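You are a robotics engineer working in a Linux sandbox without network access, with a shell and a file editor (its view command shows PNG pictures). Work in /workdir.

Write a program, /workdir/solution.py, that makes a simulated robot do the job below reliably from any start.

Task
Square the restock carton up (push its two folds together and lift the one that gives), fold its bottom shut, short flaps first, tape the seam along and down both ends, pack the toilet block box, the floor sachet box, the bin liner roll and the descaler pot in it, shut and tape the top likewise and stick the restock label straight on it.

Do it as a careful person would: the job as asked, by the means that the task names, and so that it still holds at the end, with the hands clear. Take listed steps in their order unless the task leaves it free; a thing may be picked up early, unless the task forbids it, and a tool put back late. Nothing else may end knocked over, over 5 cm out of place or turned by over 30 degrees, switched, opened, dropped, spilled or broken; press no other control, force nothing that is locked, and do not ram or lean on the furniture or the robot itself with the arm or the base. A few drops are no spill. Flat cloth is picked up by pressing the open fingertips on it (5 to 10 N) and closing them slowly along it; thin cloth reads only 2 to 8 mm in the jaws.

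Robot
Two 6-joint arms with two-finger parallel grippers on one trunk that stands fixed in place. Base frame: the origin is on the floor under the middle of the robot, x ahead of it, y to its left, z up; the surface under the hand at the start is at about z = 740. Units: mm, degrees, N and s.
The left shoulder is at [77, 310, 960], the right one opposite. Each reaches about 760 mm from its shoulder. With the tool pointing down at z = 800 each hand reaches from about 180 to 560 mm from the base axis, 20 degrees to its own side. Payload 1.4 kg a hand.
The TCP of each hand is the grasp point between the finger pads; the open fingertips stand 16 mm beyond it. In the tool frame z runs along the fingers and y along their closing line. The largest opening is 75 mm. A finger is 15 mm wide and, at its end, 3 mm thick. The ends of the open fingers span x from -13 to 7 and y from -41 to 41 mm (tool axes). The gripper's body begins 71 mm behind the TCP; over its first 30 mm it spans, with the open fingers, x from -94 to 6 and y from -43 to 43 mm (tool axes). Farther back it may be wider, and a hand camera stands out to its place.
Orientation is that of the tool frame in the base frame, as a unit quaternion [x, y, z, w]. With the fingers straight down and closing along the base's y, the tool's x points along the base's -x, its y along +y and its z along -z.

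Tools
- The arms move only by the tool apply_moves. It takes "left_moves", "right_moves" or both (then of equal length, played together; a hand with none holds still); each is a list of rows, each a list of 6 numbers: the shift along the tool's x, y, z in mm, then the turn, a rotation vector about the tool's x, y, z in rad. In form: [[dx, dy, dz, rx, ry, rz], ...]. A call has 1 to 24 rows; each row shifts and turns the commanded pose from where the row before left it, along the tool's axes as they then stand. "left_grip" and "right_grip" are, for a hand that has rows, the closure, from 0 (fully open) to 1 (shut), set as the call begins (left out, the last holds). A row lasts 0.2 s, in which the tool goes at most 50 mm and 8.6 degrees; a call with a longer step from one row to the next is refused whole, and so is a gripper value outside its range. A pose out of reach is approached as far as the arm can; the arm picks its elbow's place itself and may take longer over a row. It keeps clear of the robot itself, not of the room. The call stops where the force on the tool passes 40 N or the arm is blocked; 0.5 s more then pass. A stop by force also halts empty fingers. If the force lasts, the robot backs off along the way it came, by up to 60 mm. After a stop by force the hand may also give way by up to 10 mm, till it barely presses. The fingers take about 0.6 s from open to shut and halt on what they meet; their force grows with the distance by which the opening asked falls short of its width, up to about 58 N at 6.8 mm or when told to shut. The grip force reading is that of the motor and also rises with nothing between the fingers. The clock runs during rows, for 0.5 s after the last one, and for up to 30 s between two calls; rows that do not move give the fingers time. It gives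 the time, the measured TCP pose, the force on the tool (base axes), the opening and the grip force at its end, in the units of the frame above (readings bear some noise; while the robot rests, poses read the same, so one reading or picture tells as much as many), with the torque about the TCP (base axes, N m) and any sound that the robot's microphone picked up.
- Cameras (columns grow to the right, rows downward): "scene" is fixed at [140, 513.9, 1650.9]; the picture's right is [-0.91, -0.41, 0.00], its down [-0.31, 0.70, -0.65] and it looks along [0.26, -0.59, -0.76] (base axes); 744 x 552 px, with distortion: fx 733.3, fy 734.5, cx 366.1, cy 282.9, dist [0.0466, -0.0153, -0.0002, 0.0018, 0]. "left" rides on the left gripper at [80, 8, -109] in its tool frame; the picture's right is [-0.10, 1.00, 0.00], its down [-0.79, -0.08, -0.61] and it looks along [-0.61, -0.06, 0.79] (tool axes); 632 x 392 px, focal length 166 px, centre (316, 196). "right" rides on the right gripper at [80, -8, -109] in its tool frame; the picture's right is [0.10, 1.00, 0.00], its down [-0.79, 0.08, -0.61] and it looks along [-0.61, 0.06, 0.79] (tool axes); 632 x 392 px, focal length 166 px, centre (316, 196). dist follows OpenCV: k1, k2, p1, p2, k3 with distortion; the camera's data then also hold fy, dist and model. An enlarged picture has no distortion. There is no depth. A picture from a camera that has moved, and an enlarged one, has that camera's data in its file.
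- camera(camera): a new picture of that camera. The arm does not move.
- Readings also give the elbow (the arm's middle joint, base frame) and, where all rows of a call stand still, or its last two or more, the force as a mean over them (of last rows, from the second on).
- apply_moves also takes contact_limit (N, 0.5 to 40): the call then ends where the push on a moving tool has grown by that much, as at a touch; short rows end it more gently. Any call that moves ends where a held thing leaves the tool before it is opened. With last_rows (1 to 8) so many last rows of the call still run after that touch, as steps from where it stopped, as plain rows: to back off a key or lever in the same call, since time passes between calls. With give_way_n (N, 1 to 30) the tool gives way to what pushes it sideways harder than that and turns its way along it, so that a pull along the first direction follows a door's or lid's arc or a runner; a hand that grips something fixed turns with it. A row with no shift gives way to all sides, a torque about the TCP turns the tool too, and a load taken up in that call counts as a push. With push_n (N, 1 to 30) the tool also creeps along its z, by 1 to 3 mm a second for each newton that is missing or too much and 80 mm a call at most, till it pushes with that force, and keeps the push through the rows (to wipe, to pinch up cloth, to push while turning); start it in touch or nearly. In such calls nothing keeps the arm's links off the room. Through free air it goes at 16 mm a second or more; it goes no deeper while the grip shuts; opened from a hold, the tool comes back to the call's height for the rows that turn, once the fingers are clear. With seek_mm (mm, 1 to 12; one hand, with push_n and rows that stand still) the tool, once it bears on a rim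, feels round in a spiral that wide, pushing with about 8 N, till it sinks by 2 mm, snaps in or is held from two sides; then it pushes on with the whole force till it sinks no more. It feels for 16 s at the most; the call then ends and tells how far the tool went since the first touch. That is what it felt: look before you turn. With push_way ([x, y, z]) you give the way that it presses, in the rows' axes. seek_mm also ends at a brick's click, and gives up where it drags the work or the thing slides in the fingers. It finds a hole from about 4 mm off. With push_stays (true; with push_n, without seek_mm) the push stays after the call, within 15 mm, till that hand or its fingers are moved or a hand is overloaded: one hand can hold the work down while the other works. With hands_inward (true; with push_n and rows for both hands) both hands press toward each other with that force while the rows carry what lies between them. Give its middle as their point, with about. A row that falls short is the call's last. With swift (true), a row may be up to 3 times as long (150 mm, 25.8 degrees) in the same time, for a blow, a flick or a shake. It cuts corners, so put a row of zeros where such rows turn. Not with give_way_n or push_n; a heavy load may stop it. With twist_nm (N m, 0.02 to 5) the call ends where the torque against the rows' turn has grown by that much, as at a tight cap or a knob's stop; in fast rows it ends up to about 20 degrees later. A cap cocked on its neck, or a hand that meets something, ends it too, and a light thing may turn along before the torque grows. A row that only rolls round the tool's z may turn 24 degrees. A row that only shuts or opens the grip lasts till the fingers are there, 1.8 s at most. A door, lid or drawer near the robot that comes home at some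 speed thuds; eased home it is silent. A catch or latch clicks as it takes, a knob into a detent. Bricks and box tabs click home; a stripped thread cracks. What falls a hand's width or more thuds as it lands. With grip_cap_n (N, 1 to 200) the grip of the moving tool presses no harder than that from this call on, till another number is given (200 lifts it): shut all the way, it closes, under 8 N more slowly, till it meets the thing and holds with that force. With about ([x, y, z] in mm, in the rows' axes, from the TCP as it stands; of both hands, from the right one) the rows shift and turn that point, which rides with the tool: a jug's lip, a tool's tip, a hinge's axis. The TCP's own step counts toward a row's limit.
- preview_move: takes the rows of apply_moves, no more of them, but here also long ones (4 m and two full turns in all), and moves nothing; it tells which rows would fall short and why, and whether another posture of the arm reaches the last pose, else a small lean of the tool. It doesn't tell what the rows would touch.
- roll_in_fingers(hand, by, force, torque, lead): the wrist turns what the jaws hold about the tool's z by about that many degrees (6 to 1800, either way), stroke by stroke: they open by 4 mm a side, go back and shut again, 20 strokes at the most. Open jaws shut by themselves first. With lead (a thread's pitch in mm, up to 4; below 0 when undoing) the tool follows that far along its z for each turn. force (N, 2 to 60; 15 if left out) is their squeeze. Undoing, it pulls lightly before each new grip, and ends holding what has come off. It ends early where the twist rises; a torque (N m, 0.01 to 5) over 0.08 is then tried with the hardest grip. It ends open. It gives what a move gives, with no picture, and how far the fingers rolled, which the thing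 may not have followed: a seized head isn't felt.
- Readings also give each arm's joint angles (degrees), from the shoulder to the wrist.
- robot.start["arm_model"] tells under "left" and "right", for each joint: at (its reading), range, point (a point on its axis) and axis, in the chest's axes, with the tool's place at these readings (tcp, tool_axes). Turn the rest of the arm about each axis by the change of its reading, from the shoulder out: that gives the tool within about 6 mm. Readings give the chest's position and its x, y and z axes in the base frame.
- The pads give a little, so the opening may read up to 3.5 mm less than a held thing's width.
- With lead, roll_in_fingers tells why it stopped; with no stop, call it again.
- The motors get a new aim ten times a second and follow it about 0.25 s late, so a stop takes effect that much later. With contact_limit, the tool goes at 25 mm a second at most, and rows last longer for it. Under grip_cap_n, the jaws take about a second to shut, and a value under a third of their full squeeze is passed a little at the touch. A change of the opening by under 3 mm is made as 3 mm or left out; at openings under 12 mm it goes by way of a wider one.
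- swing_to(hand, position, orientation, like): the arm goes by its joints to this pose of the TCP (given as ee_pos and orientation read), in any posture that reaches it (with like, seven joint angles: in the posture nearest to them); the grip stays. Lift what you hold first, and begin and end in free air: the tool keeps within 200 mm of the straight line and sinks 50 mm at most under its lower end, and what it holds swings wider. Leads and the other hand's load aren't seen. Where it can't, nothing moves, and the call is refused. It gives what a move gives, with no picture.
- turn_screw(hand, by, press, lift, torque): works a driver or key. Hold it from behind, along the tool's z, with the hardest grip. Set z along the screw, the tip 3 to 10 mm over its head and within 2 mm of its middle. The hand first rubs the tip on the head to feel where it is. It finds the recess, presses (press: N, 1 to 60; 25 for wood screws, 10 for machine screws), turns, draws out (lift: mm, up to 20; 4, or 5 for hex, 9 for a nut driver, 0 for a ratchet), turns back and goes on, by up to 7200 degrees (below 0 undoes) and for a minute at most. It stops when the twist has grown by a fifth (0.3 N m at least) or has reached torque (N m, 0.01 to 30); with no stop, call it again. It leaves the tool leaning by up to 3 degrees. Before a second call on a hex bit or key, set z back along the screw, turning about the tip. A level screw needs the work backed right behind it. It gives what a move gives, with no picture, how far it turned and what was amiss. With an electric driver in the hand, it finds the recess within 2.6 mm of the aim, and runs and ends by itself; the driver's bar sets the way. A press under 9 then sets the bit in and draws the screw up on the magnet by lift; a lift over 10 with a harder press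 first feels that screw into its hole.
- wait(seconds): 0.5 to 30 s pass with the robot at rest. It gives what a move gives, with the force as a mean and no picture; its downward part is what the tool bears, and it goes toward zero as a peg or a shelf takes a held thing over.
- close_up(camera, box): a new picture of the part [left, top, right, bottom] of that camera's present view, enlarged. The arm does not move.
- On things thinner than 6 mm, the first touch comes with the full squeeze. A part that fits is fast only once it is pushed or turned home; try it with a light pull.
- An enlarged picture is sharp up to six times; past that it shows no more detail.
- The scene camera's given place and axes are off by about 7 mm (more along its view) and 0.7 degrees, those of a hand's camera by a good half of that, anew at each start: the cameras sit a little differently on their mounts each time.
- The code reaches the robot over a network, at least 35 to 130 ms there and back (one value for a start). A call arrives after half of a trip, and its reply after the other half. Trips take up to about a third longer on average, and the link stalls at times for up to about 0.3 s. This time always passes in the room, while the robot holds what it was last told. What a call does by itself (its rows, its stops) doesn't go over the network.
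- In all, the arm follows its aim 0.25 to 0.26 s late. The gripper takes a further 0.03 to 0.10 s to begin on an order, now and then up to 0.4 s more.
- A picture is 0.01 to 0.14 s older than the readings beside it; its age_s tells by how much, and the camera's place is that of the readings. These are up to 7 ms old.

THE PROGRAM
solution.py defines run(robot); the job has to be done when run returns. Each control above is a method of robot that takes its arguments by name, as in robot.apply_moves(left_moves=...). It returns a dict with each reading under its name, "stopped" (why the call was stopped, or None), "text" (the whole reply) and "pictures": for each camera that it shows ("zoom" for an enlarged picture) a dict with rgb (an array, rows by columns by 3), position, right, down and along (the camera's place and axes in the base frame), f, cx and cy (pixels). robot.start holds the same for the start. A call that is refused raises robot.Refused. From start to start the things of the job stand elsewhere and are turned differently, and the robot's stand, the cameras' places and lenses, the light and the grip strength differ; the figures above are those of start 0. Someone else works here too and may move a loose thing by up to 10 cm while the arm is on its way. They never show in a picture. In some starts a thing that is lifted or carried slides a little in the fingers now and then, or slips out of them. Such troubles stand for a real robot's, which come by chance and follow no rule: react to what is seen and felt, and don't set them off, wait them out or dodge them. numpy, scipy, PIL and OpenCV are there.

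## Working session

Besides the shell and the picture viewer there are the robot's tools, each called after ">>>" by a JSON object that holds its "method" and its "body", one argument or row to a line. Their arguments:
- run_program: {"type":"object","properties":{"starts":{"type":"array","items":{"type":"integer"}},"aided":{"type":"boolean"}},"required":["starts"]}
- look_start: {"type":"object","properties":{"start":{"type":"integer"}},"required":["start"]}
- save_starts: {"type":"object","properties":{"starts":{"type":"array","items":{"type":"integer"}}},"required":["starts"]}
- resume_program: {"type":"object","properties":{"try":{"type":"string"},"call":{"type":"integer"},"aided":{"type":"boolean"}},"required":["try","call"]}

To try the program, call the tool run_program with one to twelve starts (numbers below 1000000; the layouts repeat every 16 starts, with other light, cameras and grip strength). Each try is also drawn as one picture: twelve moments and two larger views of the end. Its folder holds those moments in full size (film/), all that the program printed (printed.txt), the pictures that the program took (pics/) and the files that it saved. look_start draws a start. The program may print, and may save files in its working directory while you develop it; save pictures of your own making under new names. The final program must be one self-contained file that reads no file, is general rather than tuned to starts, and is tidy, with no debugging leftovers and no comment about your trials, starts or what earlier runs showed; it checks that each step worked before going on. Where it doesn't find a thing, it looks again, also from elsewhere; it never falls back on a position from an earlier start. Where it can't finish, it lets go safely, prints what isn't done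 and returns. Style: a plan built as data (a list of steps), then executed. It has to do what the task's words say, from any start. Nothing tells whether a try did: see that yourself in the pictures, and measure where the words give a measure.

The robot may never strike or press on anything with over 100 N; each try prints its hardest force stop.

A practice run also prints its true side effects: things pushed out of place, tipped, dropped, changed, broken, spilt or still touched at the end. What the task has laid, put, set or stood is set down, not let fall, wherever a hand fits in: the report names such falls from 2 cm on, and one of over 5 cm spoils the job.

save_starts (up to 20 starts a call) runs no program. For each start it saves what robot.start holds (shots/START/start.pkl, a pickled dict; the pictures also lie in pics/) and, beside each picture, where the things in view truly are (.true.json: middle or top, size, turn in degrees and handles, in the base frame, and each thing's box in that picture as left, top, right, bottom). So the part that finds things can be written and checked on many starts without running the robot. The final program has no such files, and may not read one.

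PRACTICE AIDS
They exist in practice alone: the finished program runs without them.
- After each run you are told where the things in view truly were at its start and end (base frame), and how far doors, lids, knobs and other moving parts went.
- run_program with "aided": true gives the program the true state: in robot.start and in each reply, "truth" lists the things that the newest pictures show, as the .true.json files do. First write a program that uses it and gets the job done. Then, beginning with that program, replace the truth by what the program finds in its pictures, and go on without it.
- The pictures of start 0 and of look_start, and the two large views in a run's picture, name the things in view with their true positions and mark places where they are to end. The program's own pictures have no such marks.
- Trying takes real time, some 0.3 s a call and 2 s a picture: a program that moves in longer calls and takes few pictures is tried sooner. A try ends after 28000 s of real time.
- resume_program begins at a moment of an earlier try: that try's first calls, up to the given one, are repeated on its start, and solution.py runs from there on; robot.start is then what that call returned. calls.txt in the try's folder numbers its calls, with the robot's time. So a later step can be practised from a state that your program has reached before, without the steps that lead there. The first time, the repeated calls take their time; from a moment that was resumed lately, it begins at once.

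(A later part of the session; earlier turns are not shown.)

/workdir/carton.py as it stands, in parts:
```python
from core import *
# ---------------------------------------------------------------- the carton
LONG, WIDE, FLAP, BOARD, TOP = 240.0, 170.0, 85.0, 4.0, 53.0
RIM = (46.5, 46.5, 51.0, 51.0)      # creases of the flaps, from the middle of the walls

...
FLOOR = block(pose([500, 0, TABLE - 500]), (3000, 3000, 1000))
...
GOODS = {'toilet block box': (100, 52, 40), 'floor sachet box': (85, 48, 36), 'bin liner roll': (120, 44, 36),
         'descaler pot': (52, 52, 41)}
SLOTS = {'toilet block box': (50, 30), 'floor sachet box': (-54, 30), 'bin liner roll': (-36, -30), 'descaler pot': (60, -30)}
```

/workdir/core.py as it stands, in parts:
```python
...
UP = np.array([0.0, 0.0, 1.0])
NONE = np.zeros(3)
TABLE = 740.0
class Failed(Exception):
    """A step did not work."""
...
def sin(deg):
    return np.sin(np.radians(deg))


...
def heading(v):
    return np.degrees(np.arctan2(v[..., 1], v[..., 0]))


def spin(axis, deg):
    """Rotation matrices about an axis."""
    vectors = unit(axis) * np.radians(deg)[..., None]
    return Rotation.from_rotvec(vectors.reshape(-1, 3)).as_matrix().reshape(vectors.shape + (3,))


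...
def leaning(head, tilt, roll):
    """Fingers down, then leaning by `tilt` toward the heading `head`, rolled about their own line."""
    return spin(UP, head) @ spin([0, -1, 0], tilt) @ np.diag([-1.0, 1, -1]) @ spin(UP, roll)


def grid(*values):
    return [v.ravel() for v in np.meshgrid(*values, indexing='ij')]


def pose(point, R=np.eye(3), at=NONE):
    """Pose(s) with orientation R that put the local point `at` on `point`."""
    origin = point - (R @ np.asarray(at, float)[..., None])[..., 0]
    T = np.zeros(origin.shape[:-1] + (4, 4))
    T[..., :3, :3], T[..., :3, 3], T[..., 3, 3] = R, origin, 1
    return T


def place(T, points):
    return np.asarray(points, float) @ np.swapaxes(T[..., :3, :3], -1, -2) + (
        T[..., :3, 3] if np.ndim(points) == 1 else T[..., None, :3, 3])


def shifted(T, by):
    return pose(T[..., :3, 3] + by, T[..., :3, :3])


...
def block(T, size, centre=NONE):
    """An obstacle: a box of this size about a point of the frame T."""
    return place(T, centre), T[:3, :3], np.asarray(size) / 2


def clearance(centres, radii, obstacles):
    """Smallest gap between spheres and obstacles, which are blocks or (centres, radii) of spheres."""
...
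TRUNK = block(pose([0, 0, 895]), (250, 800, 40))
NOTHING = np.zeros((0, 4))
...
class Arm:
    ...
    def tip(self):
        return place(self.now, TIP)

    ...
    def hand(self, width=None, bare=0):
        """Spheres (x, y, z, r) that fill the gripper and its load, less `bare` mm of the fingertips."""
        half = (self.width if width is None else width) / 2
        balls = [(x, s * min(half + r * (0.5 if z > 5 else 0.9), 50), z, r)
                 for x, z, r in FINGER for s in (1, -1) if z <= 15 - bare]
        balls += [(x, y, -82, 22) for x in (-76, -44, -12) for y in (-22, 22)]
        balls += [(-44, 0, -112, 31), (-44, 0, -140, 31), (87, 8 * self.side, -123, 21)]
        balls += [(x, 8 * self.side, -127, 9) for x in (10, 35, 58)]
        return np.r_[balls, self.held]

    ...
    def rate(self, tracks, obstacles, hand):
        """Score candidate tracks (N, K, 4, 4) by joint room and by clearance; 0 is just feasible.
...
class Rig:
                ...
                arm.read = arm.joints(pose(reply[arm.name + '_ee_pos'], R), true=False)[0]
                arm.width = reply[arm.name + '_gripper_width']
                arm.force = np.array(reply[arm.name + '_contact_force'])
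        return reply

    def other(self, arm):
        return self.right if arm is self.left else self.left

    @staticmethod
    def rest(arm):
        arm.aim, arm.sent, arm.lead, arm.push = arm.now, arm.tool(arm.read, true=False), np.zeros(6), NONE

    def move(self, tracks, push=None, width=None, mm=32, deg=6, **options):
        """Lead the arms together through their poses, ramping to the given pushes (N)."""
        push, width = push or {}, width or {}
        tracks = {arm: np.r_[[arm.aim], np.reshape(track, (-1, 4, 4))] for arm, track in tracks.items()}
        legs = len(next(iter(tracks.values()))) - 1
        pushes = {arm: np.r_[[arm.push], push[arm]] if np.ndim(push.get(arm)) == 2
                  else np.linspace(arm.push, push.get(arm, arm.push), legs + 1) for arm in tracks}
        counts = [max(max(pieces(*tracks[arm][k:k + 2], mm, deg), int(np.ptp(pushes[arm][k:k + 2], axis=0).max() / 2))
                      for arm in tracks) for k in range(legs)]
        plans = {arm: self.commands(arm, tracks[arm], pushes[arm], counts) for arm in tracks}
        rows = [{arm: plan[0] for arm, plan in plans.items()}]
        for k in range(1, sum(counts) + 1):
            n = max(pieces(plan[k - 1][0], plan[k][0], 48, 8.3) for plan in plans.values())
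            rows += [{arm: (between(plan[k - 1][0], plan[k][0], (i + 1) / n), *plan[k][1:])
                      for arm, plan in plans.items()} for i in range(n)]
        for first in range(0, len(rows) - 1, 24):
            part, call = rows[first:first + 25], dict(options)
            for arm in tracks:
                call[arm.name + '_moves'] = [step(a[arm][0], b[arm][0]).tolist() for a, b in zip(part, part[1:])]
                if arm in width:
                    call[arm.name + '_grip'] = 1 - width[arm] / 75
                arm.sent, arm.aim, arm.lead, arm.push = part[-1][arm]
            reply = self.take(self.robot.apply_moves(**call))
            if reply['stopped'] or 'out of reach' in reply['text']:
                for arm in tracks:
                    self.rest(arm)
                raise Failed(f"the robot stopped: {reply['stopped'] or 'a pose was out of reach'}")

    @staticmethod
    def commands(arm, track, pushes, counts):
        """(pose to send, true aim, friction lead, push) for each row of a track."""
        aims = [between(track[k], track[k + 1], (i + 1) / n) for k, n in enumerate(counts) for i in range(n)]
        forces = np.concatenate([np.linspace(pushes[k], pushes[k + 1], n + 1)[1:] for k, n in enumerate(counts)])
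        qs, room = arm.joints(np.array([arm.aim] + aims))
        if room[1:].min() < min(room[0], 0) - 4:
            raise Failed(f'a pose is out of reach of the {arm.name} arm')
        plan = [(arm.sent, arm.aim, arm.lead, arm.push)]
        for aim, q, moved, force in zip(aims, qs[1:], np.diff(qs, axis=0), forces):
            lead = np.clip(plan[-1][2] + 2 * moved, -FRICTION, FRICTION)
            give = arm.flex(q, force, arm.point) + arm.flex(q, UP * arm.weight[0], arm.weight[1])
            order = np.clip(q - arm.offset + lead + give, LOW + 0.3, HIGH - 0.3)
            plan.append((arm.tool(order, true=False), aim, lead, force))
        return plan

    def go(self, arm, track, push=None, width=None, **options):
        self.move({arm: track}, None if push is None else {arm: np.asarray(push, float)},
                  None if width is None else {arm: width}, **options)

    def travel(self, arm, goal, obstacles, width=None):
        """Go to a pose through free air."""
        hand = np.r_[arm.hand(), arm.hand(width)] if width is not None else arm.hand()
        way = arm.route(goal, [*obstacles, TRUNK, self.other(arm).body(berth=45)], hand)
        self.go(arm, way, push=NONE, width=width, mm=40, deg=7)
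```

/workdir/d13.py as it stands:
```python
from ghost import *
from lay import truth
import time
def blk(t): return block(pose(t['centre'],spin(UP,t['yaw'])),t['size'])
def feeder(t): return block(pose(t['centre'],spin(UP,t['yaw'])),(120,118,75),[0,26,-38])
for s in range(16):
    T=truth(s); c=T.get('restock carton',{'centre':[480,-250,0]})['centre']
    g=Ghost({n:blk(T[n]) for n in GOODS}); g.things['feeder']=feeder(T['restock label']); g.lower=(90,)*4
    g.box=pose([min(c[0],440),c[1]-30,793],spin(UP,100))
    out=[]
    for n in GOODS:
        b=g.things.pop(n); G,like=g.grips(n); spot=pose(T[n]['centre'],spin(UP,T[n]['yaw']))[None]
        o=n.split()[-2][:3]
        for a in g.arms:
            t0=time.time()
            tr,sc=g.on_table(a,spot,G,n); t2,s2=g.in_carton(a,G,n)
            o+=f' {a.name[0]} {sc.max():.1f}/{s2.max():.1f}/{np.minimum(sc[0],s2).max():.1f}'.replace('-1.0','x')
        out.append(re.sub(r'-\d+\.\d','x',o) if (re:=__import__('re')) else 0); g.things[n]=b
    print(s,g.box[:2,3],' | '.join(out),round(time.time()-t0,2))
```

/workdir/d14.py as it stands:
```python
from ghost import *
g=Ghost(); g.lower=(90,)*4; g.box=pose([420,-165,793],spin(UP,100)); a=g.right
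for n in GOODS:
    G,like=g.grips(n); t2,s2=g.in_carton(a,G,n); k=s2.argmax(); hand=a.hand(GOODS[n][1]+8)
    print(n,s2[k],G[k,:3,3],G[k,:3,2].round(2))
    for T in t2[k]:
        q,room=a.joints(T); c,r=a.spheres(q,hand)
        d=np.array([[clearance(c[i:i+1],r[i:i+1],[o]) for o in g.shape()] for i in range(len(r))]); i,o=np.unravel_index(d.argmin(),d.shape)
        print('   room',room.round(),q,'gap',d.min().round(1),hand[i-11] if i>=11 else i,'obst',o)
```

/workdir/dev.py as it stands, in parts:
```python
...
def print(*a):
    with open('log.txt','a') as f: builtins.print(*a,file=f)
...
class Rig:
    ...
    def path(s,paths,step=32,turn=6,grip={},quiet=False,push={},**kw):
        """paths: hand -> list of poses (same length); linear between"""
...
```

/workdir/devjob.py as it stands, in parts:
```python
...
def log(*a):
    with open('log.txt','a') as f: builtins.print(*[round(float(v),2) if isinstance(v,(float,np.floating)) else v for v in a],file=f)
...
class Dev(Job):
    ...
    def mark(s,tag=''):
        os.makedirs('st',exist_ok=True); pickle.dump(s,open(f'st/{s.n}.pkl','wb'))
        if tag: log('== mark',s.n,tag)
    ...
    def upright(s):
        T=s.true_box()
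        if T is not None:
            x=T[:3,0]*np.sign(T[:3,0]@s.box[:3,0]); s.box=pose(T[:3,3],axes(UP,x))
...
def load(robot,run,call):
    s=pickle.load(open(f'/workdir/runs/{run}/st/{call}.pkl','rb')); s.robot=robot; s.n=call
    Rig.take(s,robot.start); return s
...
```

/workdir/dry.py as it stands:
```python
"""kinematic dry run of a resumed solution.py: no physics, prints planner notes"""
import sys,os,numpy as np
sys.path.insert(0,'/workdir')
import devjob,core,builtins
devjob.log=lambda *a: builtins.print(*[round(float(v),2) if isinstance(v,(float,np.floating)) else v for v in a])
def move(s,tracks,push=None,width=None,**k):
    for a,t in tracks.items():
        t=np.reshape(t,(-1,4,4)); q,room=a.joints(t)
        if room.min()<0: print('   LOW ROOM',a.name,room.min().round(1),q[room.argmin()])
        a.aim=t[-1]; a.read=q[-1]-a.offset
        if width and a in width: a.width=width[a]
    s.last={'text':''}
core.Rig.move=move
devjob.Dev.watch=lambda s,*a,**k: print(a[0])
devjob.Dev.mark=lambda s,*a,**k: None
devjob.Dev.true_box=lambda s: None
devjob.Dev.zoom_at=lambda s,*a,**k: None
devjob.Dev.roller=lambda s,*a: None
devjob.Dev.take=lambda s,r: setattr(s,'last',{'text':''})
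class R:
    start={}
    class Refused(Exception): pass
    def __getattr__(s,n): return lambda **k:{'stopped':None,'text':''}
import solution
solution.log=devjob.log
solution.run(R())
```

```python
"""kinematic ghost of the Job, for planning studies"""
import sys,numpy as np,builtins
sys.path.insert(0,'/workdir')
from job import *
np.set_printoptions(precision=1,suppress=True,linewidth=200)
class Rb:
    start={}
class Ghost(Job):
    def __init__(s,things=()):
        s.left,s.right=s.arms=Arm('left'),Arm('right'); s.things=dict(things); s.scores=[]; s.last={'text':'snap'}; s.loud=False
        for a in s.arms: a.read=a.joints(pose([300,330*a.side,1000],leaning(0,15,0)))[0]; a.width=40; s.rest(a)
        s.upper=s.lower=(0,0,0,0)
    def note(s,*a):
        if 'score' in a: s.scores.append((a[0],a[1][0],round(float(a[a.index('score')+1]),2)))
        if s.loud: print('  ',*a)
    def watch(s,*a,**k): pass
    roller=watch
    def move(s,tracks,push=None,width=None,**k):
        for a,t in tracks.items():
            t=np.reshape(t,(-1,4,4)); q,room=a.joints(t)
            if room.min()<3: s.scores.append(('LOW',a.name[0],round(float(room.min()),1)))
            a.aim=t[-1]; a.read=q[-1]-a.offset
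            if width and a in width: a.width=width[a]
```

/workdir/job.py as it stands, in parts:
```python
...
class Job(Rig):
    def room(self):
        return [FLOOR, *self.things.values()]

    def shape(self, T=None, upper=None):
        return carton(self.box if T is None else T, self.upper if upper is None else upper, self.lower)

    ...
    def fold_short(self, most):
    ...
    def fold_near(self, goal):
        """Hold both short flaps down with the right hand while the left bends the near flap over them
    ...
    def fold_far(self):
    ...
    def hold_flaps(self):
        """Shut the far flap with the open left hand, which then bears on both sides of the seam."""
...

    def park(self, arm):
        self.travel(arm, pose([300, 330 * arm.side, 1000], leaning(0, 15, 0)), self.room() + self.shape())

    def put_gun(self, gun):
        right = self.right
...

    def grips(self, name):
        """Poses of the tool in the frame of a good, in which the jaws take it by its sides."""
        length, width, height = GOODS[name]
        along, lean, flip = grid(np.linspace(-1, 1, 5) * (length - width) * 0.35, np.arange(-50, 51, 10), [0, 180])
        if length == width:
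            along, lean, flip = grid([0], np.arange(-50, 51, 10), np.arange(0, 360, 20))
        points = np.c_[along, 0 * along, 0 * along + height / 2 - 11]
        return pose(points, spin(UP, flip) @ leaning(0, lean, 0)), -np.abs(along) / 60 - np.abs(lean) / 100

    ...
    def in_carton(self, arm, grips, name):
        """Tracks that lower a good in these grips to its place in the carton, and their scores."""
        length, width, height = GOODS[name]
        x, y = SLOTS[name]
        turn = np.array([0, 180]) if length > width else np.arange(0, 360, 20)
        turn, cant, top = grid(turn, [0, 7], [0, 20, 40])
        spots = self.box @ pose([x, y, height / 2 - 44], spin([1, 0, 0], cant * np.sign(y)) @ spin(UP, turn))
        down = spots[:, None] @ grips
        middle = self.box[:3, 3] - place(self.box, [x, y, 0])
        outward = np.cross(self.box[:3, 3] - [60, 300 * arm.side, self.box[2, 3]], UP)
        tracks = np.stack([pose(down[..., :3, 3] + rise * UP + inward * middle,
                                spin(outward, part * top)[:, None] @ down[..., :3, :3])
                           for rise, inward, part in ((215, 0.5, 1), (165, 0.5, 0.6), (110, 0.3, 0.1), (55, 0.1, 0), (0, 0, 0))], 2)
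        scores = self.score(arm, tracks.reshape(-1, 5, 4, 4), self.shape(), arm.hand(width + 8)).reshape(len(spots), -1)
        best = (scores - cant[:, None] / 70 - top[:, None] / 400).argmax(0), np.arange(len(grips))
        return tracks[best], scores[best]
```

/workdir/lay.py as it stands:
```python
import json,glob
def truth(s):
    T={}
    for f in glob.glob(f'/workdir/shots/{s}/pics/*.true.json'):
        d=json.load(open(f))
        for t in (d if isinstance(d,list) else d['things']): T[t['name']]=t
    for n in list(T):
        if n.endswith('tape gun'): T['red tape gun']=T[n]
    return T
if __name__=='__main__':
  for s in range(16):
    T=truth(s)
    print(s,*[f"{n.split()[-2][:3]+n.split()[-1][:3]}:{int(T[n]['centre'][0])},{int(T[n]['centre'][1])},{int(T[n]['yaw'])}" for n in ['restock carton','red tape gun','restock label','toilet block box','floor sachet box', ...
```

```bash
cd /workdir && python3 - <<'P'
s=open('core.py').read()
s=s.replace("(x, s * min(half + r * (0.5 if z > 5 else 0.9), 50), z, r)","(x, s * (half + min(r * (0.5 if z > 5 else 0.9), 10)), z, r)")
open('core.py','w').write(s)
s=open('job.py').read()
s=s.replace("turn, cant, top = grid(turn, [0, 7], [0, 20, 40])","turn, cant, top = grid(turn, [6, 12], [0, 20, 40])")
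s=s.replace("spots = self.box @ pose([x, y, height / 2 - 44], spin([1, 0, 0], cant * np.sign(y)) @ spin(UP, turn))",
"""foot = [x, y, INSIDE] + np.outer(sin(cant) * width / 2, UP)
        spots = self.box @ pose(foot, spin([1, 0, 0], cant * np.sign(y)) @ spin(UP, turn), -UP * height / 2)""")
s=s.replace("np.arange(-50, 51, 10), [0, 180])","np.arange(-48, 49, 8), [0, 180])").replace("grid([0], np.arange(-50, 51, 10)","grid([0], np.arange(-48, 49, 8)")
s=s.replace("- cant[:, None] / 70 -","- cant[:, None] / 40 -")
open('job.py','w').write(s)
s=open('carton.py').read()
s=s.replace("RIM = (46.5","INSIDE = -44.0\nRIM = (46.5")
s=s.replace("(50, 30)","(50, 31)").replace("(-54, 30)","(-52, 32)").replace("(-36, -30)","(-36, -32)").replace("(60, -30)","(60, -33)")
open('carton.py','w').write(s)
P
python3 d14.py; python3 d13.py
```

```text
toilet block box -0.5191513697306315 [-8.4 -0.   9. ] [-0.4  0.  -0.9]
   room 1.0 [ 21.3  28.   65.5  87.4  65.3 -77.6] gap 66.4 [ 2.  31.5 12.   3. ] obst 7
   room 12.0 [ 21.3  27.   78.3  75.6  65.3 -77.6] gap 35.8 [ 2.  31.5 12.   3. ] obst 7
   room 26.0 [ 22.9  27.6  90.1  62.5  65.3 -75.8] gap 17.6 [ -1.   39.9 -40.   11. ] obst 7
   room 38.0 [ 24.6  30.7  98.6  50.1  65.3 -74. ] gap -0.1 [-80. -40. -60.  16.] obst 1
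   room 45.0 [ 25.4  36.4 103.6  39.   65.3 -73.1] gap -6.2 9 obst 10
floor sachet box -0.4543002446492513 [-12.9  -0.    7. ] [-0.7  0.  -0.7]
   room 0.0 [ 29.4  18.8  84.8  82.6 135.6 117.9] gap 59.9 [  2.  -29.5  12.    3. ] obst 7
   room 1.0 [ 28.9  26.4  85.7  81.4 134.5 116.9] gap 19.1 [  87.   -8. -123.   21.] obst 1
   room 4.0 [ 27.2  35.2  86.2  80.1 133.8 114.1] gap -3.2 [  87.   -8. -123.   21.] obst 1
   room 6.0 [ 25.9  39.5  92.9  69.8 134.1 112.3] gap -2.8 9 obst 10
   room 6.0 [ 25.3  45.2  97.3  59.2 134.3 111.5] gap -5.5 9 obst 10
bin liner roll -0.008702278137207031 [-26.6  -0.    7. ] [ 0.3  0.  -1. ]
   room 21.0 [ 13.6  14.3  85.4  67.2  74.8 -86.3] gap 69.0 [  2.  -27.5  12.    3. ] obst 10
   room 32.0 [ 13.6  14.7  96.4  55.9  74.8 -86.3] gap 40.5 [  2.  -27.5  12.    3. ] obst 10
   room 30.0 [ 12.4  18.7 103.9  44.7  74.5 -87.5] gap 28.0 [ -1.  -35.9 -40.   11. ] obst 10
   room 29.0 [ 11.3  25.  108.7  34.   74.3 -88.7] gap 11.9 [  35.   -8. -127.    9.] obst 4
   room 29.0 [ 10.7  32.5 111.9  23.5  74.1 -89.3] gap -0.1 9 obst 10
descaler pot 0.4959422747294108 [0.  0.  9.5] [ 0.5  0.  -0.8]
   room 25.0 [ 18.   14.1  86.4  62.8  60.  -81. ] gap 73.4 [  2.  -31.5  12.    3. ] obst 10
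   room 36.0 [ 18.   14.6  97.2  51.6  60.  -81. ] gap 39.4 [  2.  -31.5  12.    3. ] obst 10
   room 39.0 [ 19.7  19.  104.4  39.   60.5 -79.1] gap 13.9 [  87.   -8. -123.   21.] obst 4
   room 41.0 [ 21.4  25.6 108.8  27.2  61.  -77.3] gap 12.0 [-80.  40. -60.  16.] obst 1
   room 42.0 [ 22.1  33.3 111.6  16.2  61.3 -76.4] gap 6.0 [-80.  40. -60.  16.] obst 1
0 [ 420. -165.] blo l 1.4/x/x r 1.4/x/x | sac l 0.9/x/x r x/x/x | lin l x/0.2/x r 0.9/x/x | des l 1.4/x/x r 1.4/0.5/0.5 0.56
1 [ 440. -106.] blo l 1.4/x/x r 0.6/x/x | sac l 0.9/0.2/0.2 r x/x/x | lin l 1.0/0.3/0.3 r x/0.0/x | des l 1.4/x/x r x/0.5/x 0.51
2 [ 373. -150.] blo l 1.2/x/x r 1.4/x/x | sac l 0.9/0.3/x r 1.0/x/x | lin l 1.0/0.3/0.3 r 0.2/0.0/x | des l 1.4/x/x r x/0.5/x 0.54
3 [ 440. -111.] blo l 1.3/x/x r 1.4/x/x | sac l 1.0/0.0/0.0 r x/x/x | lin l 1.0/0.3/0.3 r x/0.0/x | des l 1.4/x/x r x/0.5/x 0.47
4 [ 440. -168.] blo l 1.4/x/x r x/x/x | sac l x/x/x r x/x/x | lin l 1.0/x/x r x/x/x | des l 1.4/x/x r 1.4/0.4/0.4 0.49
5 [ 327. -199.] blo l 1.4/x/x r 1.4/x/x | sac l 1.0/x/x r x/x/x | lin l x/0.2/x r 1.0/x/x | des l 1.4/x/x r 1.4/0.5/0.5 0.54
6 [ 440. -165.] blo l 1.4/x/x r 0.5/x/x | sac l 1.0/x/x r x/x/x | lin l 1.0/x/x r x/x/x | des l 1.3/x/x r x/0.4/x 0.5
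7 [440. -65.] blo l 1.4/x/x r x/0.0/x | sac l 1.0/0.5/0.5 r x/x/x | lin l 0.8/0.3/0.3 r x/0.0/x | des l 1.3/x/x r x/0.5/x 0.42
8 [ 440. -206.] blo l 1.4/x/x r 1.4/x/x | sac l 1.0/x/x r x/x/x | lin l 1.0/x/x r 0.9/x/x | des l 1.3/x/x r 1.3/0.6/0.1 0.52
9 [ 440. -265.] blo l 1.4/x/x r 1.2/x/x | sac l 1.0/x/x r 0.3/x/x | lin l 1.0/x/x r 1.0/0.3/x | des l 1.4/x/x r 0.5/0.6/x 0.57
10 [ 440. -315.] blo l 1.2/x/x r 1.2/x/x | sac l 0.9/x/x r 0.9/x/x | lin l 1.0/x/x r 1.0/0.5/0.3 | des l 1.4/x/x r x/0.6/x 0.54
11 [ 440. -280.] blo l 1.4/x/x r 1.4/x/x | sac l 0.9/x/x r 0.5/x/x | lin l 1.0/x/x r 1.0/0.3/0.2 | des l 1.4/x/x r x/0.6/x 0.53
12 [ 440. -280.] blo l 1.4/x/x r 1.4/x/x | sac l x/x/x r 1.0/x/x | lin l 1.0/x/x r 1.0/0.3/0.3 | des l 1.4/x/x r 1.3/0.6/x 0.53
13 [ 440. -280.] blo l 0.7/x/x r 0.8/x/x | sac l 1.0/x/x r x/x/x | lin l 0.4/x/x r 0.4/0.3/0.1 | des l 1.4/x/x r 1.4/0.6/x 0.54
14 [373. -97.] blo l 1.4/x/x r 1.4/0.2/0.2 | sac l 1.0/0.6/0.6 r 1.0/0.0/x | lin l 1.0/0.4/0.4 r x/0.0/x | des l 1.4/x/x r 1.4/0.5/0.5 0.54
15 [ 440. -141.] blo l 1.3/x/x r 1.1/x/x | sac l 1.0/x/x r x/x/x | lin l 0.9/0.2/0.2 r 1.0/0.0/0.0 | des l 1.3/x/x r 1.3/0.5/0.5 0.48
```

```bash
cd /workdir && python3 - <<'P'
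s=open('job.py').read()
s=s.replace("turn, cant, top = grid(turn, [6, 12], [0, 20, 40])","turn, cant, top = grid(turn, [0, 5, 10], [0, 20, 40])")
s=s.replace("tracks.reshape(-1, 5, 4, 4), self.shape(), arm.hand(width + 8))","tracks.reshape(-1, 5, 4, 4), self.shape(upper=(-6,) * 4), arm.hand(width + 6))")
s=s.replace("- cant[:, None] / 40 -","- cant[:, None] / 100 -")
open('job.py','w').write(s)
P
cat > d14.py <<'P'
from ghost import *
import job
g=Ghost(); g.lower=(90,)*4; a=g.right
for st in ([420,-165,100],[440,-270,85],[380,-100,108],[420,-165,120]):
  g.box=pose([*st[:2],793],spin(UP,st[2])); print(st)
  for n,x in zip(GOODS,(48,52,36,58)):
    G,like=g.grips(n); o=[]
    for sx,y in ((1,27),(-1,27),(1,-33),(-1,-33)):
        job.SLOTS[n]=(sx*x,y); t2,s2=g.in_carton(a,G,n); k=s2.argmax(); o.append(f'{s2[k]:5.2f} ({(s2>0.2).sum():3d})')
    print('  ',n[:10],*o)
P
python3 d14.py
```

```text
[420, -165, 100]
   toilet blo  0.08 (  0)  0.08 (  0)  0.70 ( 14)  0.12 (  0)
   floor sach  0.25 ( 46)  0.25 ( 32)  0.35 (  8)  0.01 (  0)
   bin liner   0.42 ( 46)  0.42 ( 32)  0.38 (  8) -0.12 (  0)
   descaler p  0.43 ( 18)  0.08 (  0)  0.55 ( 36)  1.19 ( 72)
[440, -270, 85]
   toilet blo  0.08 (  0)  0.08 (  0)  0.67 ( 14)  0.15 (  0)
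   floor sach  0.25 ( 44)  0.25 ( 32)  0.31 (  8) -0.02 (  0)
   bin liner   0.42 ( 46)  0.42 ( 32)  0.34 (  8) -0.14 (  0)
   descaler p  0.43 ( 18)  0.08 (  0)  0.55 ( 54)  1.19 ( 72)
[380, -100, 108]
   toilet blo  0.23 (  4)  0.08 (  0)  0.83 ( 14)  0.06 (  0)
   floor sach  0.25 ( 48)  0.25 ( 26)  0.53 ( 14)  0.01 (  0)
   bin liner   0.42 ( 48)  0.42 ( 28)  0.51 ( 12) -0.07 (  0)
   descaler p  0.43 ( 18)  0.08 (  0)  0.67 ( 36)  1.19 ( 72)
[420, -165, 120]
   toilet blo  0.08 (  0)  0.08 (  0)  0.15 (  0)  0.66 ( 14)
   floor sach  0.25 ( 32)  0.25 ( 44) -0.02 (  0)  0.30 (  8)
   bin liner   0.42 ( 34)  0.42 ( 46) -0.14 (  0)  0.34 (  8)
   descaler p  0.30 ( 18)  0.08 (  0)  1.19 ( 36)  0.98 ( 72)
```

```bash
cd /workdir && python3 - <<'P'
s=open('job.py').read()
s=s.replace("self.shape(upper=(-6,) * 4)","self.shape(upper=(-9,) * 4)")
open('job.py','w').write(s)
s=open('carton.py').read()
import re
s=re.sub(r"SLOTS = .*","SLOTS = {'toilet block box': (50, -35), 'floor sachet box': (-55, -35), 'bin liner roll': (-36, 26), 'descaler pot': (64, 26)}",s)
open('carton.py','w').write(s)
s=open('d13.py').read()
s=s.replace("g.box=pose([min(c[0],440),c[1]-30,793],spin(UP,100))","p=np.array([min(c[0],440),c[1]-30,793]); g.box=pose(p,spin(UP,heading(p-[60,-300,0])+77))")
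open('d13.py','w').write(s)
P
python3 d13.py
```

```text
0 [ 420. -165.] blo l 1.4/x/x r 1.4/0.8/0.8 | sac l 0.9/0.2/0.1 r x/x/x | lin l x/0.4/x r 0.9/0.5/0.0 | des l 1.4/x/x r 1.4/0.5/0.5 0.83
1 [ 440. -106.] blo l 1.4/x/x r 0.6/0.8/x | sac l 0.9/0.7/0.5 r x/0.0/x | lin l 1.0/1.0/1.0 r x/0.5/x | des l 1.4/x/x r x/0.5/x 0.75
2 [ 373. -150.] blo l 1.2/x/x r 1.4/0.8/0.8 | sac l 0.9/0.8/0.1 r 1.0/x/x | lin l 1.0/1.0/1.0 r 0.2/0.5/x | des l 1.4/x/x r x/0.5/x 0.89
3 [ 440. -111.] blo l 1.3/x/x r 1.4/0.8/0.8 | sac l 1.0/0.7/0.7 r x/0.0/x | lin l 1.0/1.0/1.0 r x/0.5/x | des l 1.4/x/x r x/0.5/x 0.75
4 [ 440. -168.] blo l 1.4/x/x r x/0.8/x | sac l x/0.2/x r x/x/x | lin l 1.0/0.5/0.5 r x/0.5/x | des l 1.4/x/x r 1.4/0.5/0.5 0.81
5 [ 327. -199.] blo l 1.4/x/x r 1.4/0.8/0.8 | sac l 1.0/0.7/0.7 r x/x/x | lin l x/1.0/x r 1.0/0.5/x | des l 1.4/x/x r 1.4/0.5/0.5 0.97
6 [ 440. -165.] blo l 1.4/x/x r 0.5/0.8/x | sac l 1.0/0.3/0.3 r x/x/x | lin l 1.0/0.5/0.5 r x/0.5/x | des l 1.3/x/x r x/0.5/x 0.83
7 [440. -65.] blo l 1.4/x/x r x/0.8/x | sac l 1.0/0.8/0.8 r x/0.0/x | lin l 0.8/1.0/0.3 r x/0.5/x | des l 1.3/x/x r x/0.5/x 0.71
8 [ 440. -206.] blo l 1.4/x/x r 1.4/0.8/0.8 | sac l 1.0/x/x r x/x/x | lin l 1.0/x/x r 0.9/0.5/0.3 | des l 1.3/x/x r 1.3/0.5/0.5 0.81
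9 [ 440. -265.] blo l 1.4/x/x r 1.1/0.8/x | sac l 1.0/x/x r 0.3/x/x | lin l 1.0/x/x r 1.0/0.5/x | des l 1.4/x/x r 0.5/0.5/0.5 0.84
10 [ 440. -315.] blo l 1.2/x/x r 1.4/0.8/0.8 | sac l 0.9/x/x r 0.9/x/x | lin l 1.0/x/x r 1.0/0.5/0.5 | des l 1.4/x/x r x/0.5/x 0.83
11 [ 440. -280.] blo l 1.4/x/x r 1.4/0.8/0.8 | sac l 0.9/x/x r 0.5/x/x | lin l 1.0/x/x r 1.0/0.5/0.5 | des l 1.4/x/x r x/0.5/x 0.87
12 [ 440. -280.] blo l 1.4/x/x r 1.4/0.8/0.8 | sac l 0.5/x/x r 1.0/x/x | lin l 1.0/x/x r 1.0/0.5/0.5 | des l 1.4/x/x r 1.3/0.5/0.5 0.82
13 [ 440. -280.] blo l 0.7/x/x r 0.8/0.8/0.7 | sac l 1.0/x/x r x/x/x | lin l 0.4/x/x r 0.4/0.5/0.3 | des l 1.4/x/x r 1.4/0.5/0.5 0.84
14 [373. -97.] blo l 1.4/x/x r 1.4/0.8/0.8 | sac l 0.9/0.8/0.8 r 1.0/x/x | lin l 1.0/1.0/1.0 r x/0.5/x | des l 1.4/x/x r 1.4/0.5/0.5 0.83
15 [ 440. -141.] blo l 1.3/x/x r 1.1/0.8/0.5 | sac l 1.0/0.4/0.4 r x/x/x | lin l 0.9/0.5/0.5 r 1.0/0.5/0.5 | des l 1.3/x/x r 1.3/0.5/0.5 0.77
```

```bash
cd /workdir && python3 - <<'P'
s=open('job.py').read()
s=s.replace("turn = np.array([0, 180]) if length > width else np.arange(0, 360, 20)","turn = np.add.outer([0, 180], YAWS[name]).ravel()")
open('job.py','w').write(s)
s=open('carton.py').read()
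s+="YAWS = {'toilet block box': [0], 'floor sachet box': [-14,0,14], 'bin liner roll': [0], 'descaler pot': np.arange(0,180,20)}\n"
open('carton.py','w').write(s)
P
cat > d14.py <<'P'
from ghost import *
import job
g=Ghost(); g.lower=(90,)*4; a=g.right
for st in ([420,-165,88],[420,-165,98],[420,-165,108],[440,-270,83]):
  g.box=pose([*st[:2],793],spin(UP,st[2])); print(st)
  for n,x in zip(GOODS,(50,58,50,62)):
    G,like=g.grips(n); o=[]
    for sx,y in ((1,25),(-1,25),(1,-36),(-1,-36)):
        job.SLOTS[n]=(sx*x,y); t2,s2=g.in_carton(a,G,n); k=s2.argmax(); o.append(f'{s2[k]:5.2f} ({(s2>0.2).sum():3d})')
    print('  ',n[:10],*o)
P
python3 d14.py
```

```text
[420, -165, 88]
   toilet blo  0.84 ( 52)  0.25 ( 14)  0.68 ( 18)  0.07 (  0)
   floor sach  0.94 ( 50)  0.42 ( 22)  1.03 ( 22)  0.73 ( 26)
   bin liner   0.58 ( 50)  0.58 ( 14)  0.67 ( 18) -0.12 (  0)
   descaler p  0.71 ( 90)  0.25 ( 18)  0.87 ( 54)  1.19 ( 90)
[420, -165, 98]
   toilet blo  0.25 ( 48)  0.25 ( 32)  0.68 ( 14)  0.17 (  0)
   floor sach  0.61 ( 48)  0.42 ( 30)  1.03 ( 48)  0.71 ( 34)
   bin liner   0.58 ( 48)  0.58 ( 32)  0.52 ( 12) -0.12 (  0)
   descaler p  0.60 ( 90)  0.25 ( 36)  0.87 ( 54)  1.19 ( 90)
[420, -165, 108]
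   toilet blo  0.25 ( 42)  0.25 ( 40)  0.55 (  8)  0.40 (  4)
   floor sach  0.51 ( 42)  0.42 ( 40)  0.91 ( 34)  0.83 ( 38)
   bin liner   0.58 ( 42)  0.58 ( 40)  0.22 (  2)  0.07 (  0)
   descaler p  0.60 ( 72)  0.25 ( 72)  0.87 ( 90)  1.19 ( 90)
[440, -270, 83]
   toilet blo  0.25 ( 48)  0.25 ( 34)  0.68 ( 14)  0.19 (  0)
   floor sach  0.54 ( 46)  0.42 ( 32)  1.03 ( 46)  0.68 ( 34)
   bin liner   0.58 ( 46)  0.58 ( 32)  0.52 ( 12) -0.12 (  0)
   descaler p  0.60 ( 90)  0.25 ( 54)  0.87 ( 54)  1.19 ( 90)
```

```bash
cd /workdir && python3 - <<'P'
s=open('carton.py').read()
s=s[:s.index("GOODS = ")]
s+='''

class Good(NamedTuple):
    size: tuple
    slot: tuple         # its place in the carton
    turns: tuple        # the ways in which it may lie there


GOODS = {'toilet block box': Good((100, 52, 40), (50, -36), (0, 180)),
         'floor sachet box': Good((85, 48, 36), (-58, -38), (-14, 0, 14, 166, 180, 194)),
         'bin liner roll': Good((120, 44, 36), (42, 26), (0, 180)),
         'descaler pot': Good((52, 52, 41), (-62, 27), tuple(range(0, 360, 20)))}
'''
s=s.replace("from core import *","from core import *\nfrom typing import NamedTuple")
open('carton.py','w').write(s)
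s=open('job.py').read()
s=s[:s.index("    def grips(self, name):")]
s=s.replace("""        return [FLOOR, *self.things.values()]
""","""        return [FLOOR, *self.things.values(), *[block(T, GOODS[name].size) for name, T in self.goods.items() if name != but]]
""").replace("def room(self):","def room(self, but=None):")
s+='''    @staticmethod
    def grips(name):
        """Poses of the tool in the frame of a good in which the jaws take it by its sides, and how handy they are."""
        length, width, height = GOODS[name].size
        offsets, turns = (np.linspace(-1, 1, 5), [0, 180]) if length > width else ([0], np.arange(0, 360, 20))
        along, lean, turn = grid(np.multiply(offsets, 0.35 * (length - width)), np.arange(-48, 49, 8), turns)
        points = np.c_[along, 0 * along, 0 * along + height / 2 - 12]
        return pose(points, spin(UP, turn) @ leaning(0, lean, 0)), -np.abs(along) / 80 - np.abs(lean) / 300

    def on_table(self, arm, name, spots, grips):
        """Tracks that come down on a good at these spots in these grips, and their scores."""
        down = (spots[:, None] @ grips).reshape(-1, 4, 4)
        tracks = np.stack([shifted(down, 60 * UP), down], 1)
        scores = arm.rate(tracks, [[TRUNK, *self.room(name), *self.shape()]] * 2, arm.hand(GOODS[name].size[1] + 22))
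        return tracks.reshape(len(spots), -1, 2, 4, 4), scores.reshape(len(spots), -1)

    def in_carton(self, arm, name, grips):
        """Tracks that lower a good in these grips to its place in the carton, and their scores."""
        (_, width, height), (x, y), turns = GOODS[name]
        turn, cant, top = grid(turns, [0, 5, 10], [0, 20, 40])
        foot = [x, y, INSIDE] + np.outer(sin(cant) * width / 2, UP)
        spots = self.box @ pose(foot, spin([1, 0, 0], cant * np.sign(y)) @ spin(UP, turn), -UP * height / 2)
        down = spots[:, None] @ grips
        middle = self.box[:3, 3] - place(self.box, [x, y, 0])
        outward = np.cross(self.box[:3, 3] - [60, 300 * arm.side, self.box[2, 3]], UP)
        levels = (215, 0.5, 1), (165, 0.5, 0.6), (110, 0.3, 0.1), (55, 0.05, 0), (0, 0, 0)
        tracks = np.stack([pose(down[..., :3, 3] + rise * UP + inward * middle, spin(outward, part * top)[:, None] @ down[..., :3, :3])
                           for rise, inward, part in levels], 2)
        obstacles = [[TRUNK, *self.room(name), *self.shape(upper=(-9,) * 4)]] * len(levels)
        scores = arm.rate(tracks.reshape(-1, len(levels), 4, 4), obstacles, arm.hand(width + 6)).reshape(len(spots), -1)
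        best = (scores - cant[:, None] / 100 - top[:, None] / 400).argmax(0), np.arange(len(grips))
        return tracks[best], scores[best]

    def free_spots(self, name):
        """Poses in which a good could stand clear of all else, among the places where things have stood."""
        length, width, height = GOODS[name].size
        x, y, turn = grid(np.arange(280, 560, 45), np.arange(-140, 300, 45), np.arange(0, 180, 20) if length > width else [0])
        spots = pose(np.c_[x, y, 0 * x + TABLE + height / 2], spin(UP, turn))
        body = place(spots, np.outer([-0.5, 0, 0.5], [length - width, 0, 0]))
        clear = clearance(body, np.full(3, width / 2), self.room(name)[1:] + self.shape()) > 25
        return spots[clear & (spatial.Delaunay(self.ground).find_simplex(body[..., :2]) >= 0).all(1)]

    def packing(self, name, direct):
        """The best way to bring a good into the carton, or else to a spot from where that can be done."""
        grips, liking = self.grips(name)
        picks = {arm: [part[0] for part in self.on_table(arm, name, self.goods[name][None], grips)] for arm in self.arms}
        drops = {arm: self.in_carton(arm, name, grips) for arm in self.arms}
        ways = [(-1, None)]
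        for arm in self.arms:
            scores = np.minimum(picks[arm][1], drops[arm][1] + 0.15)
            k = np.argmax(scores + liking)
            ways.append((scores[k], (arm, grips[k], picks[arm][0][k], drops[arm][0][k], None)))
        spots = [] if direct else self.free_spots(name)
        if len(spots):
            onward = [np.minimum(self.on_table(arm, name, spots, grips[scores > 0.1])[1], scores[scores > 0.1] + 0.15).max(1)
                      for arm, (_, scores) in drops.items() if (scores > 0.1).any()]
            onward = np.max(onward, axis=0, initial=-1) + np.zeros(len(spots))
            spots, onward = spots[np.argsort(-onward)[:60]], np.sort(-onward)[:60, None] * -1
            for arm, (tracks, scores) in picks.items():
                ks = np.argsort(-scores - liking)[:20]
                puts, put_scores = self.on_table(arm, name, spots, grips[ks])
                first = np.minimum(put_scores, scores[ks])
                i, k = np.unravel_index(np.argmax(np.minimum(first, onward) + (first + onward) / 4 + liking[ks]), first.shape)
                ways.append((min(first[i, k], onward[i, 0]) - 0.05, (arm, grips[ks[k]], tracks[ks[k]], shifted(puts[i, k], UP), spots[i])))
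        return max(ways, key=lambda way: way[0])

    def carry(self, name, arm, grip, pick, drop, spot):
        """Take a good and set it down again, in the carton or on a spot."""
        length, width, height = GOODS[name].size
        self.park(self.other(arm))
        self.travel(arm, pick[0], self.room() + self.shape(), min(width + 22, 75))
        self.go(arm, pick[1], mm=12)
        self.go(arm, pick[1], width=0, grip_cap_n=25)
        self.watch('gripped', 400, self.goods[name][:3, 3])
        if abs(arm.width - width + 2) > 6:
            raise Failed(f'the {name} is not in the jaws')
        del self.goods[name]
        inside = np.linalg.inv(grip)
        corners = np.transpose(grid(np.linspace(-1, 1, 4) * (length - height) / 2, np.array([-1, 1]) * (width - height) / 2, [0]))
        arm.held, arm.weight = np.c_[place(inside, corners), np.full(8, height / 2)], (1.0, place(inside, NONE))
        self.go(arm, pick[0], mm=15)
        self.travel(arm, drop[0], self.room() + self.shape())
        self.go(arm, drop[1:-1], mm=18)
        self.go(arm, drop[-1], mm=9)
        arm.held, arm.weight = NOTHING, (0.0, NONE)
        self.watch('lowered')
        self.go(arm, drop[-1], width=width + (7 if spot is None else 20))
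        self.go(arm, drop[-2::-1], mm=18)
        if spot is not None:
            self.goods[name] = spot

    def pack(self):
        while self.goods:
            for direct in (True, False):
                ways = {name: self.packing(name, direct) for name in self.goods}
                name = max(ways, key=lambda name: ways[name][0])
                if ways[name][0] > 0.3:
                    break
            self.note(name, 'score', ways[name][0], ways[name][1][0].name, None if ways[name][1][-1] is None else ways[name][1][-1][:2, 3])
            if ways[name][0] <= 0:
                raise Failed(f'no hand can reach the {name}')
            self.carry(name, *ways[name][1])
            self.watch('packed')
'''
s=s.replace("""    def park(self, arm):
        self.travel(arm, pose([300, 330 * arm.side, 1000], leaning(0, 15, 0)), self.room() + self.shape())
""","""    def park(self, arm):
        if arm.side * arm.tip[1] < 400 or arm.tip[2] < 950:
            self.travel(arm, pose([300, 450 * arm.side, 1000], leaning(20 * arm.side, 15, 0)), self.room() + self.shape())
""")
open('job.py','w').write(s)
s=open('ghost.py').read()
s=s.replace("s.things=dict(things);","s.things=dict(things); s.goods={};")
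s=s.replace("if width and a in width: a.width=width[a]","if width and a in width: a.width=width[a] if 'grip_cap_n' not in k else 47")
open('ghost.py','w').write(s)
P
cat > d13.py <<'P'
from ghost import *
from lay import truth
import time
def feeder(t): return block(pose(t['centre'],spin(UP,t['yaw'])),(120,118,75),[0,26,-38])
for s in map(int,sys.argv[1:]):
    T=truth(s); c=T.get('restock carton',{'centre':[480,-250,0]})['centre']
    g=Ghost({'feeder':feeder(T['restock label'])}); g.lower=(90,)*4
    g.goods={n:pose(T[n]['centre'],spin(UP,T[n]['yaw'])) for n in GOODS}
    g.ground=np.array([T[:2,3] for T in g.goods.values()]+[[c[0]+a,c[1]+b] for a in(-135,135) for b in (120,-290)])
    p=np.array([min(c[0],440),c[1]-30,793]); g.box=pose(p,spin(UP,heading(p-[60,-300,0])+77))
    g.loud=True; t0=time.time(); print(s,p)
    try: g.pack()
    except Failed as e: print('FAILED',e)
    print('   t',round(time.time()-t0))
P
(python3 d13.py 0 1 2 3 4 5 6 7 > v/o1.txt 2>&1 & python3 d13.py 8 9 10 11 12 13 14 15 > v/o2.txt 2>&1; wait); cat v/o1.txt v/o2.txt | sed 's/score \(.....\)[0-9]*/\1/' | tr '\n' '|' | sed 's/|\([0-9]\)/\n\1/g; s/  */ /g'
```

```text
0 [ 420. -165. 793.]| toilet block box 0.676 right None| floor sachet box 0.772 left None| bin liner roll 0.650 right None| descaler pot 0.396 left None| t 6
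```

```bash
cd /workdir && sed -i 's/self.go(arm, drop\[1:-1\], mm=18)/self.go(arm, [*drop[1:-1], shifted(drop[-1], 25 * UP)], mm=18)/' job.py
(python3 d13.py 0 1 2 3 4 5 6 7 > v/o1.txt 2>&1 & python3 d13.py 8 9 10 11 12 13 14 15 > v/o2.txt 2>&1; wait); cat v/o1.txt v/o2.txt | sed 's/score \(....\)[0-9]*/\1/; s/toilet block box/blo/; s/floor sachet box/sac/; s/bin liner roll/lin/; s/descaler pot/pot/; s/None//' | tr '\n' '|' | sed 's/|\([0-9]\)/\n\1/g; s/  */ /g' | cut -c1-300
cat > solution.py <<'P'
import sys; sys.path.insert(0,'/workdir')
from devjob import *
from lay import truth
def feeder(t): return block(pose(t['centre'],spin(UP,t['yaw'])),(120,118,75),[0,26,-38])
@guard
def run(robot):
    j=load(robot,'048_start0',205); T=truth(0)
    j.things={'gun':j.things[-1],'easel':j.things[0],'feeder':feeder(T['restock label'])}
    j.goods={n:pose(T[n]['centre'],spin(UP,T[n]['yaw'])) for n in GOODS}
    j.ground=np.array([T[:2,3] for T in j.goods.values()]+[[420+a,-135+b] for a in(-135,135) for b in (120,-290)])
    for a in j.arms: j.park(a)
    j.watch('parked'); j.upright()
    j.pack()
    log({n:(j.truth[n]['centre'],j.truth[n]['tilt']) for n in GOODS if n in j.truth})
    j.park(j.left); j.watch('end')
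P
python3 - <<'P'
import sys; sys.path.insert(0,'/workdir')
from devjob import *
j=pickle.load(open('/workdir/runs/048_start0/st/205.pkl','rb')); print([ (t[0] if len(t)==3 else 'sph') for t in j.things])
P
python3 dry.py
```

```text
0 [ 420. -165. 793.]| blo 0.67 right | sac 0.77 left | lin 0.65 right | pot 0.39 left | t 6
1 [ 440. -106. 793.]| sac 0.81 left | pot 0.73 left | blo 0.71 left [415. 130.]| blo 0.67 right | lin 0.59 left [415. 175.]| lin 0.64 right | t 5
2 [ 373. -150. 793.]| pot 1.02 left | blo 0.67 right | sac 0.33 right | lin 0.60 left [280. 40.]| lin 0.64 right | t 6
3 [ 440. -111. 793.]| sac 0.95 left | pot 0.74 left | blo 0.67 right | lin 0.59 left [325. 85.]| lin 0.62 right | t 5
4 [ 440. -168. 793.]| blo 0.75 left [460. 40.]| blo 0.67 right | lin 0.60 left [415. 40.]| lin 0.64 right | pot 0.23 right | sac -0.6 left [415. 85.]|FAILED no hand can reach the sac| t 13
5 [ 327. -199. 793.]| sac 0.95 left | pot 0.68 left | blo 0.67 right | lin 0.33 right | t 4
6 [ 440. -165. 793.]| sac 0.65 left | blo 0.75 left [415. 40.]| blo 0.67 right | lin 0.60 left [415. 40.]| lin 0.65 right | pot 0.15 left | t 12
7 [440. -65. 793.]| pot 1.02 left | sac 0.87 left | blo 0.71 left [370. 175.]| blo 0.76 right | lin 0.60 left [370. 130.]| lin 0.65 right | t 5
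8 [ 440. -206. 793.]| blo 0.67 right | lin 0.65 right | sac 0.61 left [370. -5.]| sac 0.66 right | pot 0.23 right | t 9
9 [ 440. -265. 793.]| lin 0.46 right | blo 0.75 left [415. -50.]| blo 0.67 right | sac 0.62 left [415. -50.]| sac 0.67 right | pot 0.23 right | t 13
10 [ 440. -315. 793.]| blo 0.67 right | lin 0.64 right | sac 0.33 right |Traceback (most recent call last):| File "/workdir/d13.py", line 12, in <module>| try: g.pack()| ~~~~~~^^| File "/workdir/job.py", line 376, in pack| self.note(name, 'score', ways[name][0], ways[name][1][0].name, if ways[name][
[array([ 798.7, -270. ,  854.8]), array([621., 115., 777.]), array([415., 100., 760.]), array([458., 237., 760.]), array([613., -26., 760.]), array([323., 236., 760.]), 'sph']
parked
   descaler pot score 0.69 left None
gripped
Traceback (most recent call last):
  File "/workdir/devjob.py", line 64, in run
    try: f(robot)
         ~^^^^^^^
  File "/workdir/solution.py", line 13, in run
    j.pack()
    ~~~~~~^^
  File "/workdir/job.py", line 379, in pack
    self.carry(name, *ways[name][1])
    ~~~~~~~~~~^^^^^^^^^^^^^^^^^^^^^^
  File "/workdir/job.py", line 353, in carry
    raise Failed(f'the {name} is not in the jaws')
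core.Failed: the descaler pot is not in the jaws
```

```bash
cd /workdir && sed -i "s/if width and a in width: a.width=width\[a\]/if width and a in width: a.width=width[a] if 'grip_cap_n' not in k else 47/" dry.py && python3 - <<'P'
s=open('job.py').read()
s=s.replace("""        self.go(arm, drop[-1], width=width + (7 if spot is None else 20))
""","""        self.go(arm, drop[-1], width=width + (7 if spot is None else 20), grip_cap_n=200)
""")
open('job.py','w').write(s)
s=open('solution.py').read()
s=s.replace("    j.park(j.left); j.watch('end')\n","""    for a in j.arms: j.park(a)
    j.watch('end'); j.upright(); j.mark('packed')
    j.fold_short(124); j.upright(); j.mark('short')
    j.fold_near(pose(j.box[:3,3]+[15,10,0],spin(UP,136))); j.upright(); j.mark('near')
    j.fold_far(); j.upright(); j.hold_flaps(); j.upright(); j.mark('held')
""")
open('solution.py','w').write(s)
P
python3 dry.py
```

```text
parked
   descaler pot score 0.69 left None
gripped
lowered
packed
   toilet block box score 0.68 right None
gripped
lowered
packed
   floor sachet box score 0.96 left None
gripped
lowered
packed
   bin liner roll score 0.19 right [370.  85.]
gripped
lowered
packed
   bin liner roll score 0.65 right None
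gripped
lowered
packed
{'toilet block box': ([415.0, 100.0, 760.0], 0), 'floor sachet box': ([458.0, 237.0, 758.0], 0), 'bin liner roll': ([615.0, -26.0, 758.0], 0), 'descaler pot': ([323.0, 236.0, 760.0], 0)}
end
   fold a short flap left score 0.81 z [ 0.5 -0.4 -0.8] x [-0.8  0.2 -0.5] z [ 0.5 -0.4 -0.8] x [-0.8  0.2 -0.5]
   fold a short flap right score 0.94 z [ 0.3  0.5 -0.8] x [-0.6 -0.6 -0.6] z [ 0.3  0.5 -0.8] x [-0.6 -0.6 -0.6]
short in
free
   hold the short flaps right 9 score 1.6 room 27.0 z [-0.1  0.6 -0.8] x [-0.1  0.8  0.6]
   bend a long flap left 14 score 0.15 room 8.0 z [ 0.2 -0.9 -0.3] x [-0.1  0.3 -0.9]
bent
slack
turned
   fold a long flap right score 1.78 z [ 0.2  0.  -1. ] x [-1.   0.  -0.2] z [ 0.2  0.  -1. ] x [-1.   0.  -0.2]
near shut
   bend a long flap left 14 score 0.28 room 24.0 z [ 0.6 -0.6 -0.5] x [-0.4  0.3 -0.9]
bent
free
   hold the flaps left 14 score 1.2 room 53.0 z [ 0.4 -0.3 -0.9] x [-0.6  0.6 -0.5]
far shut
held
```

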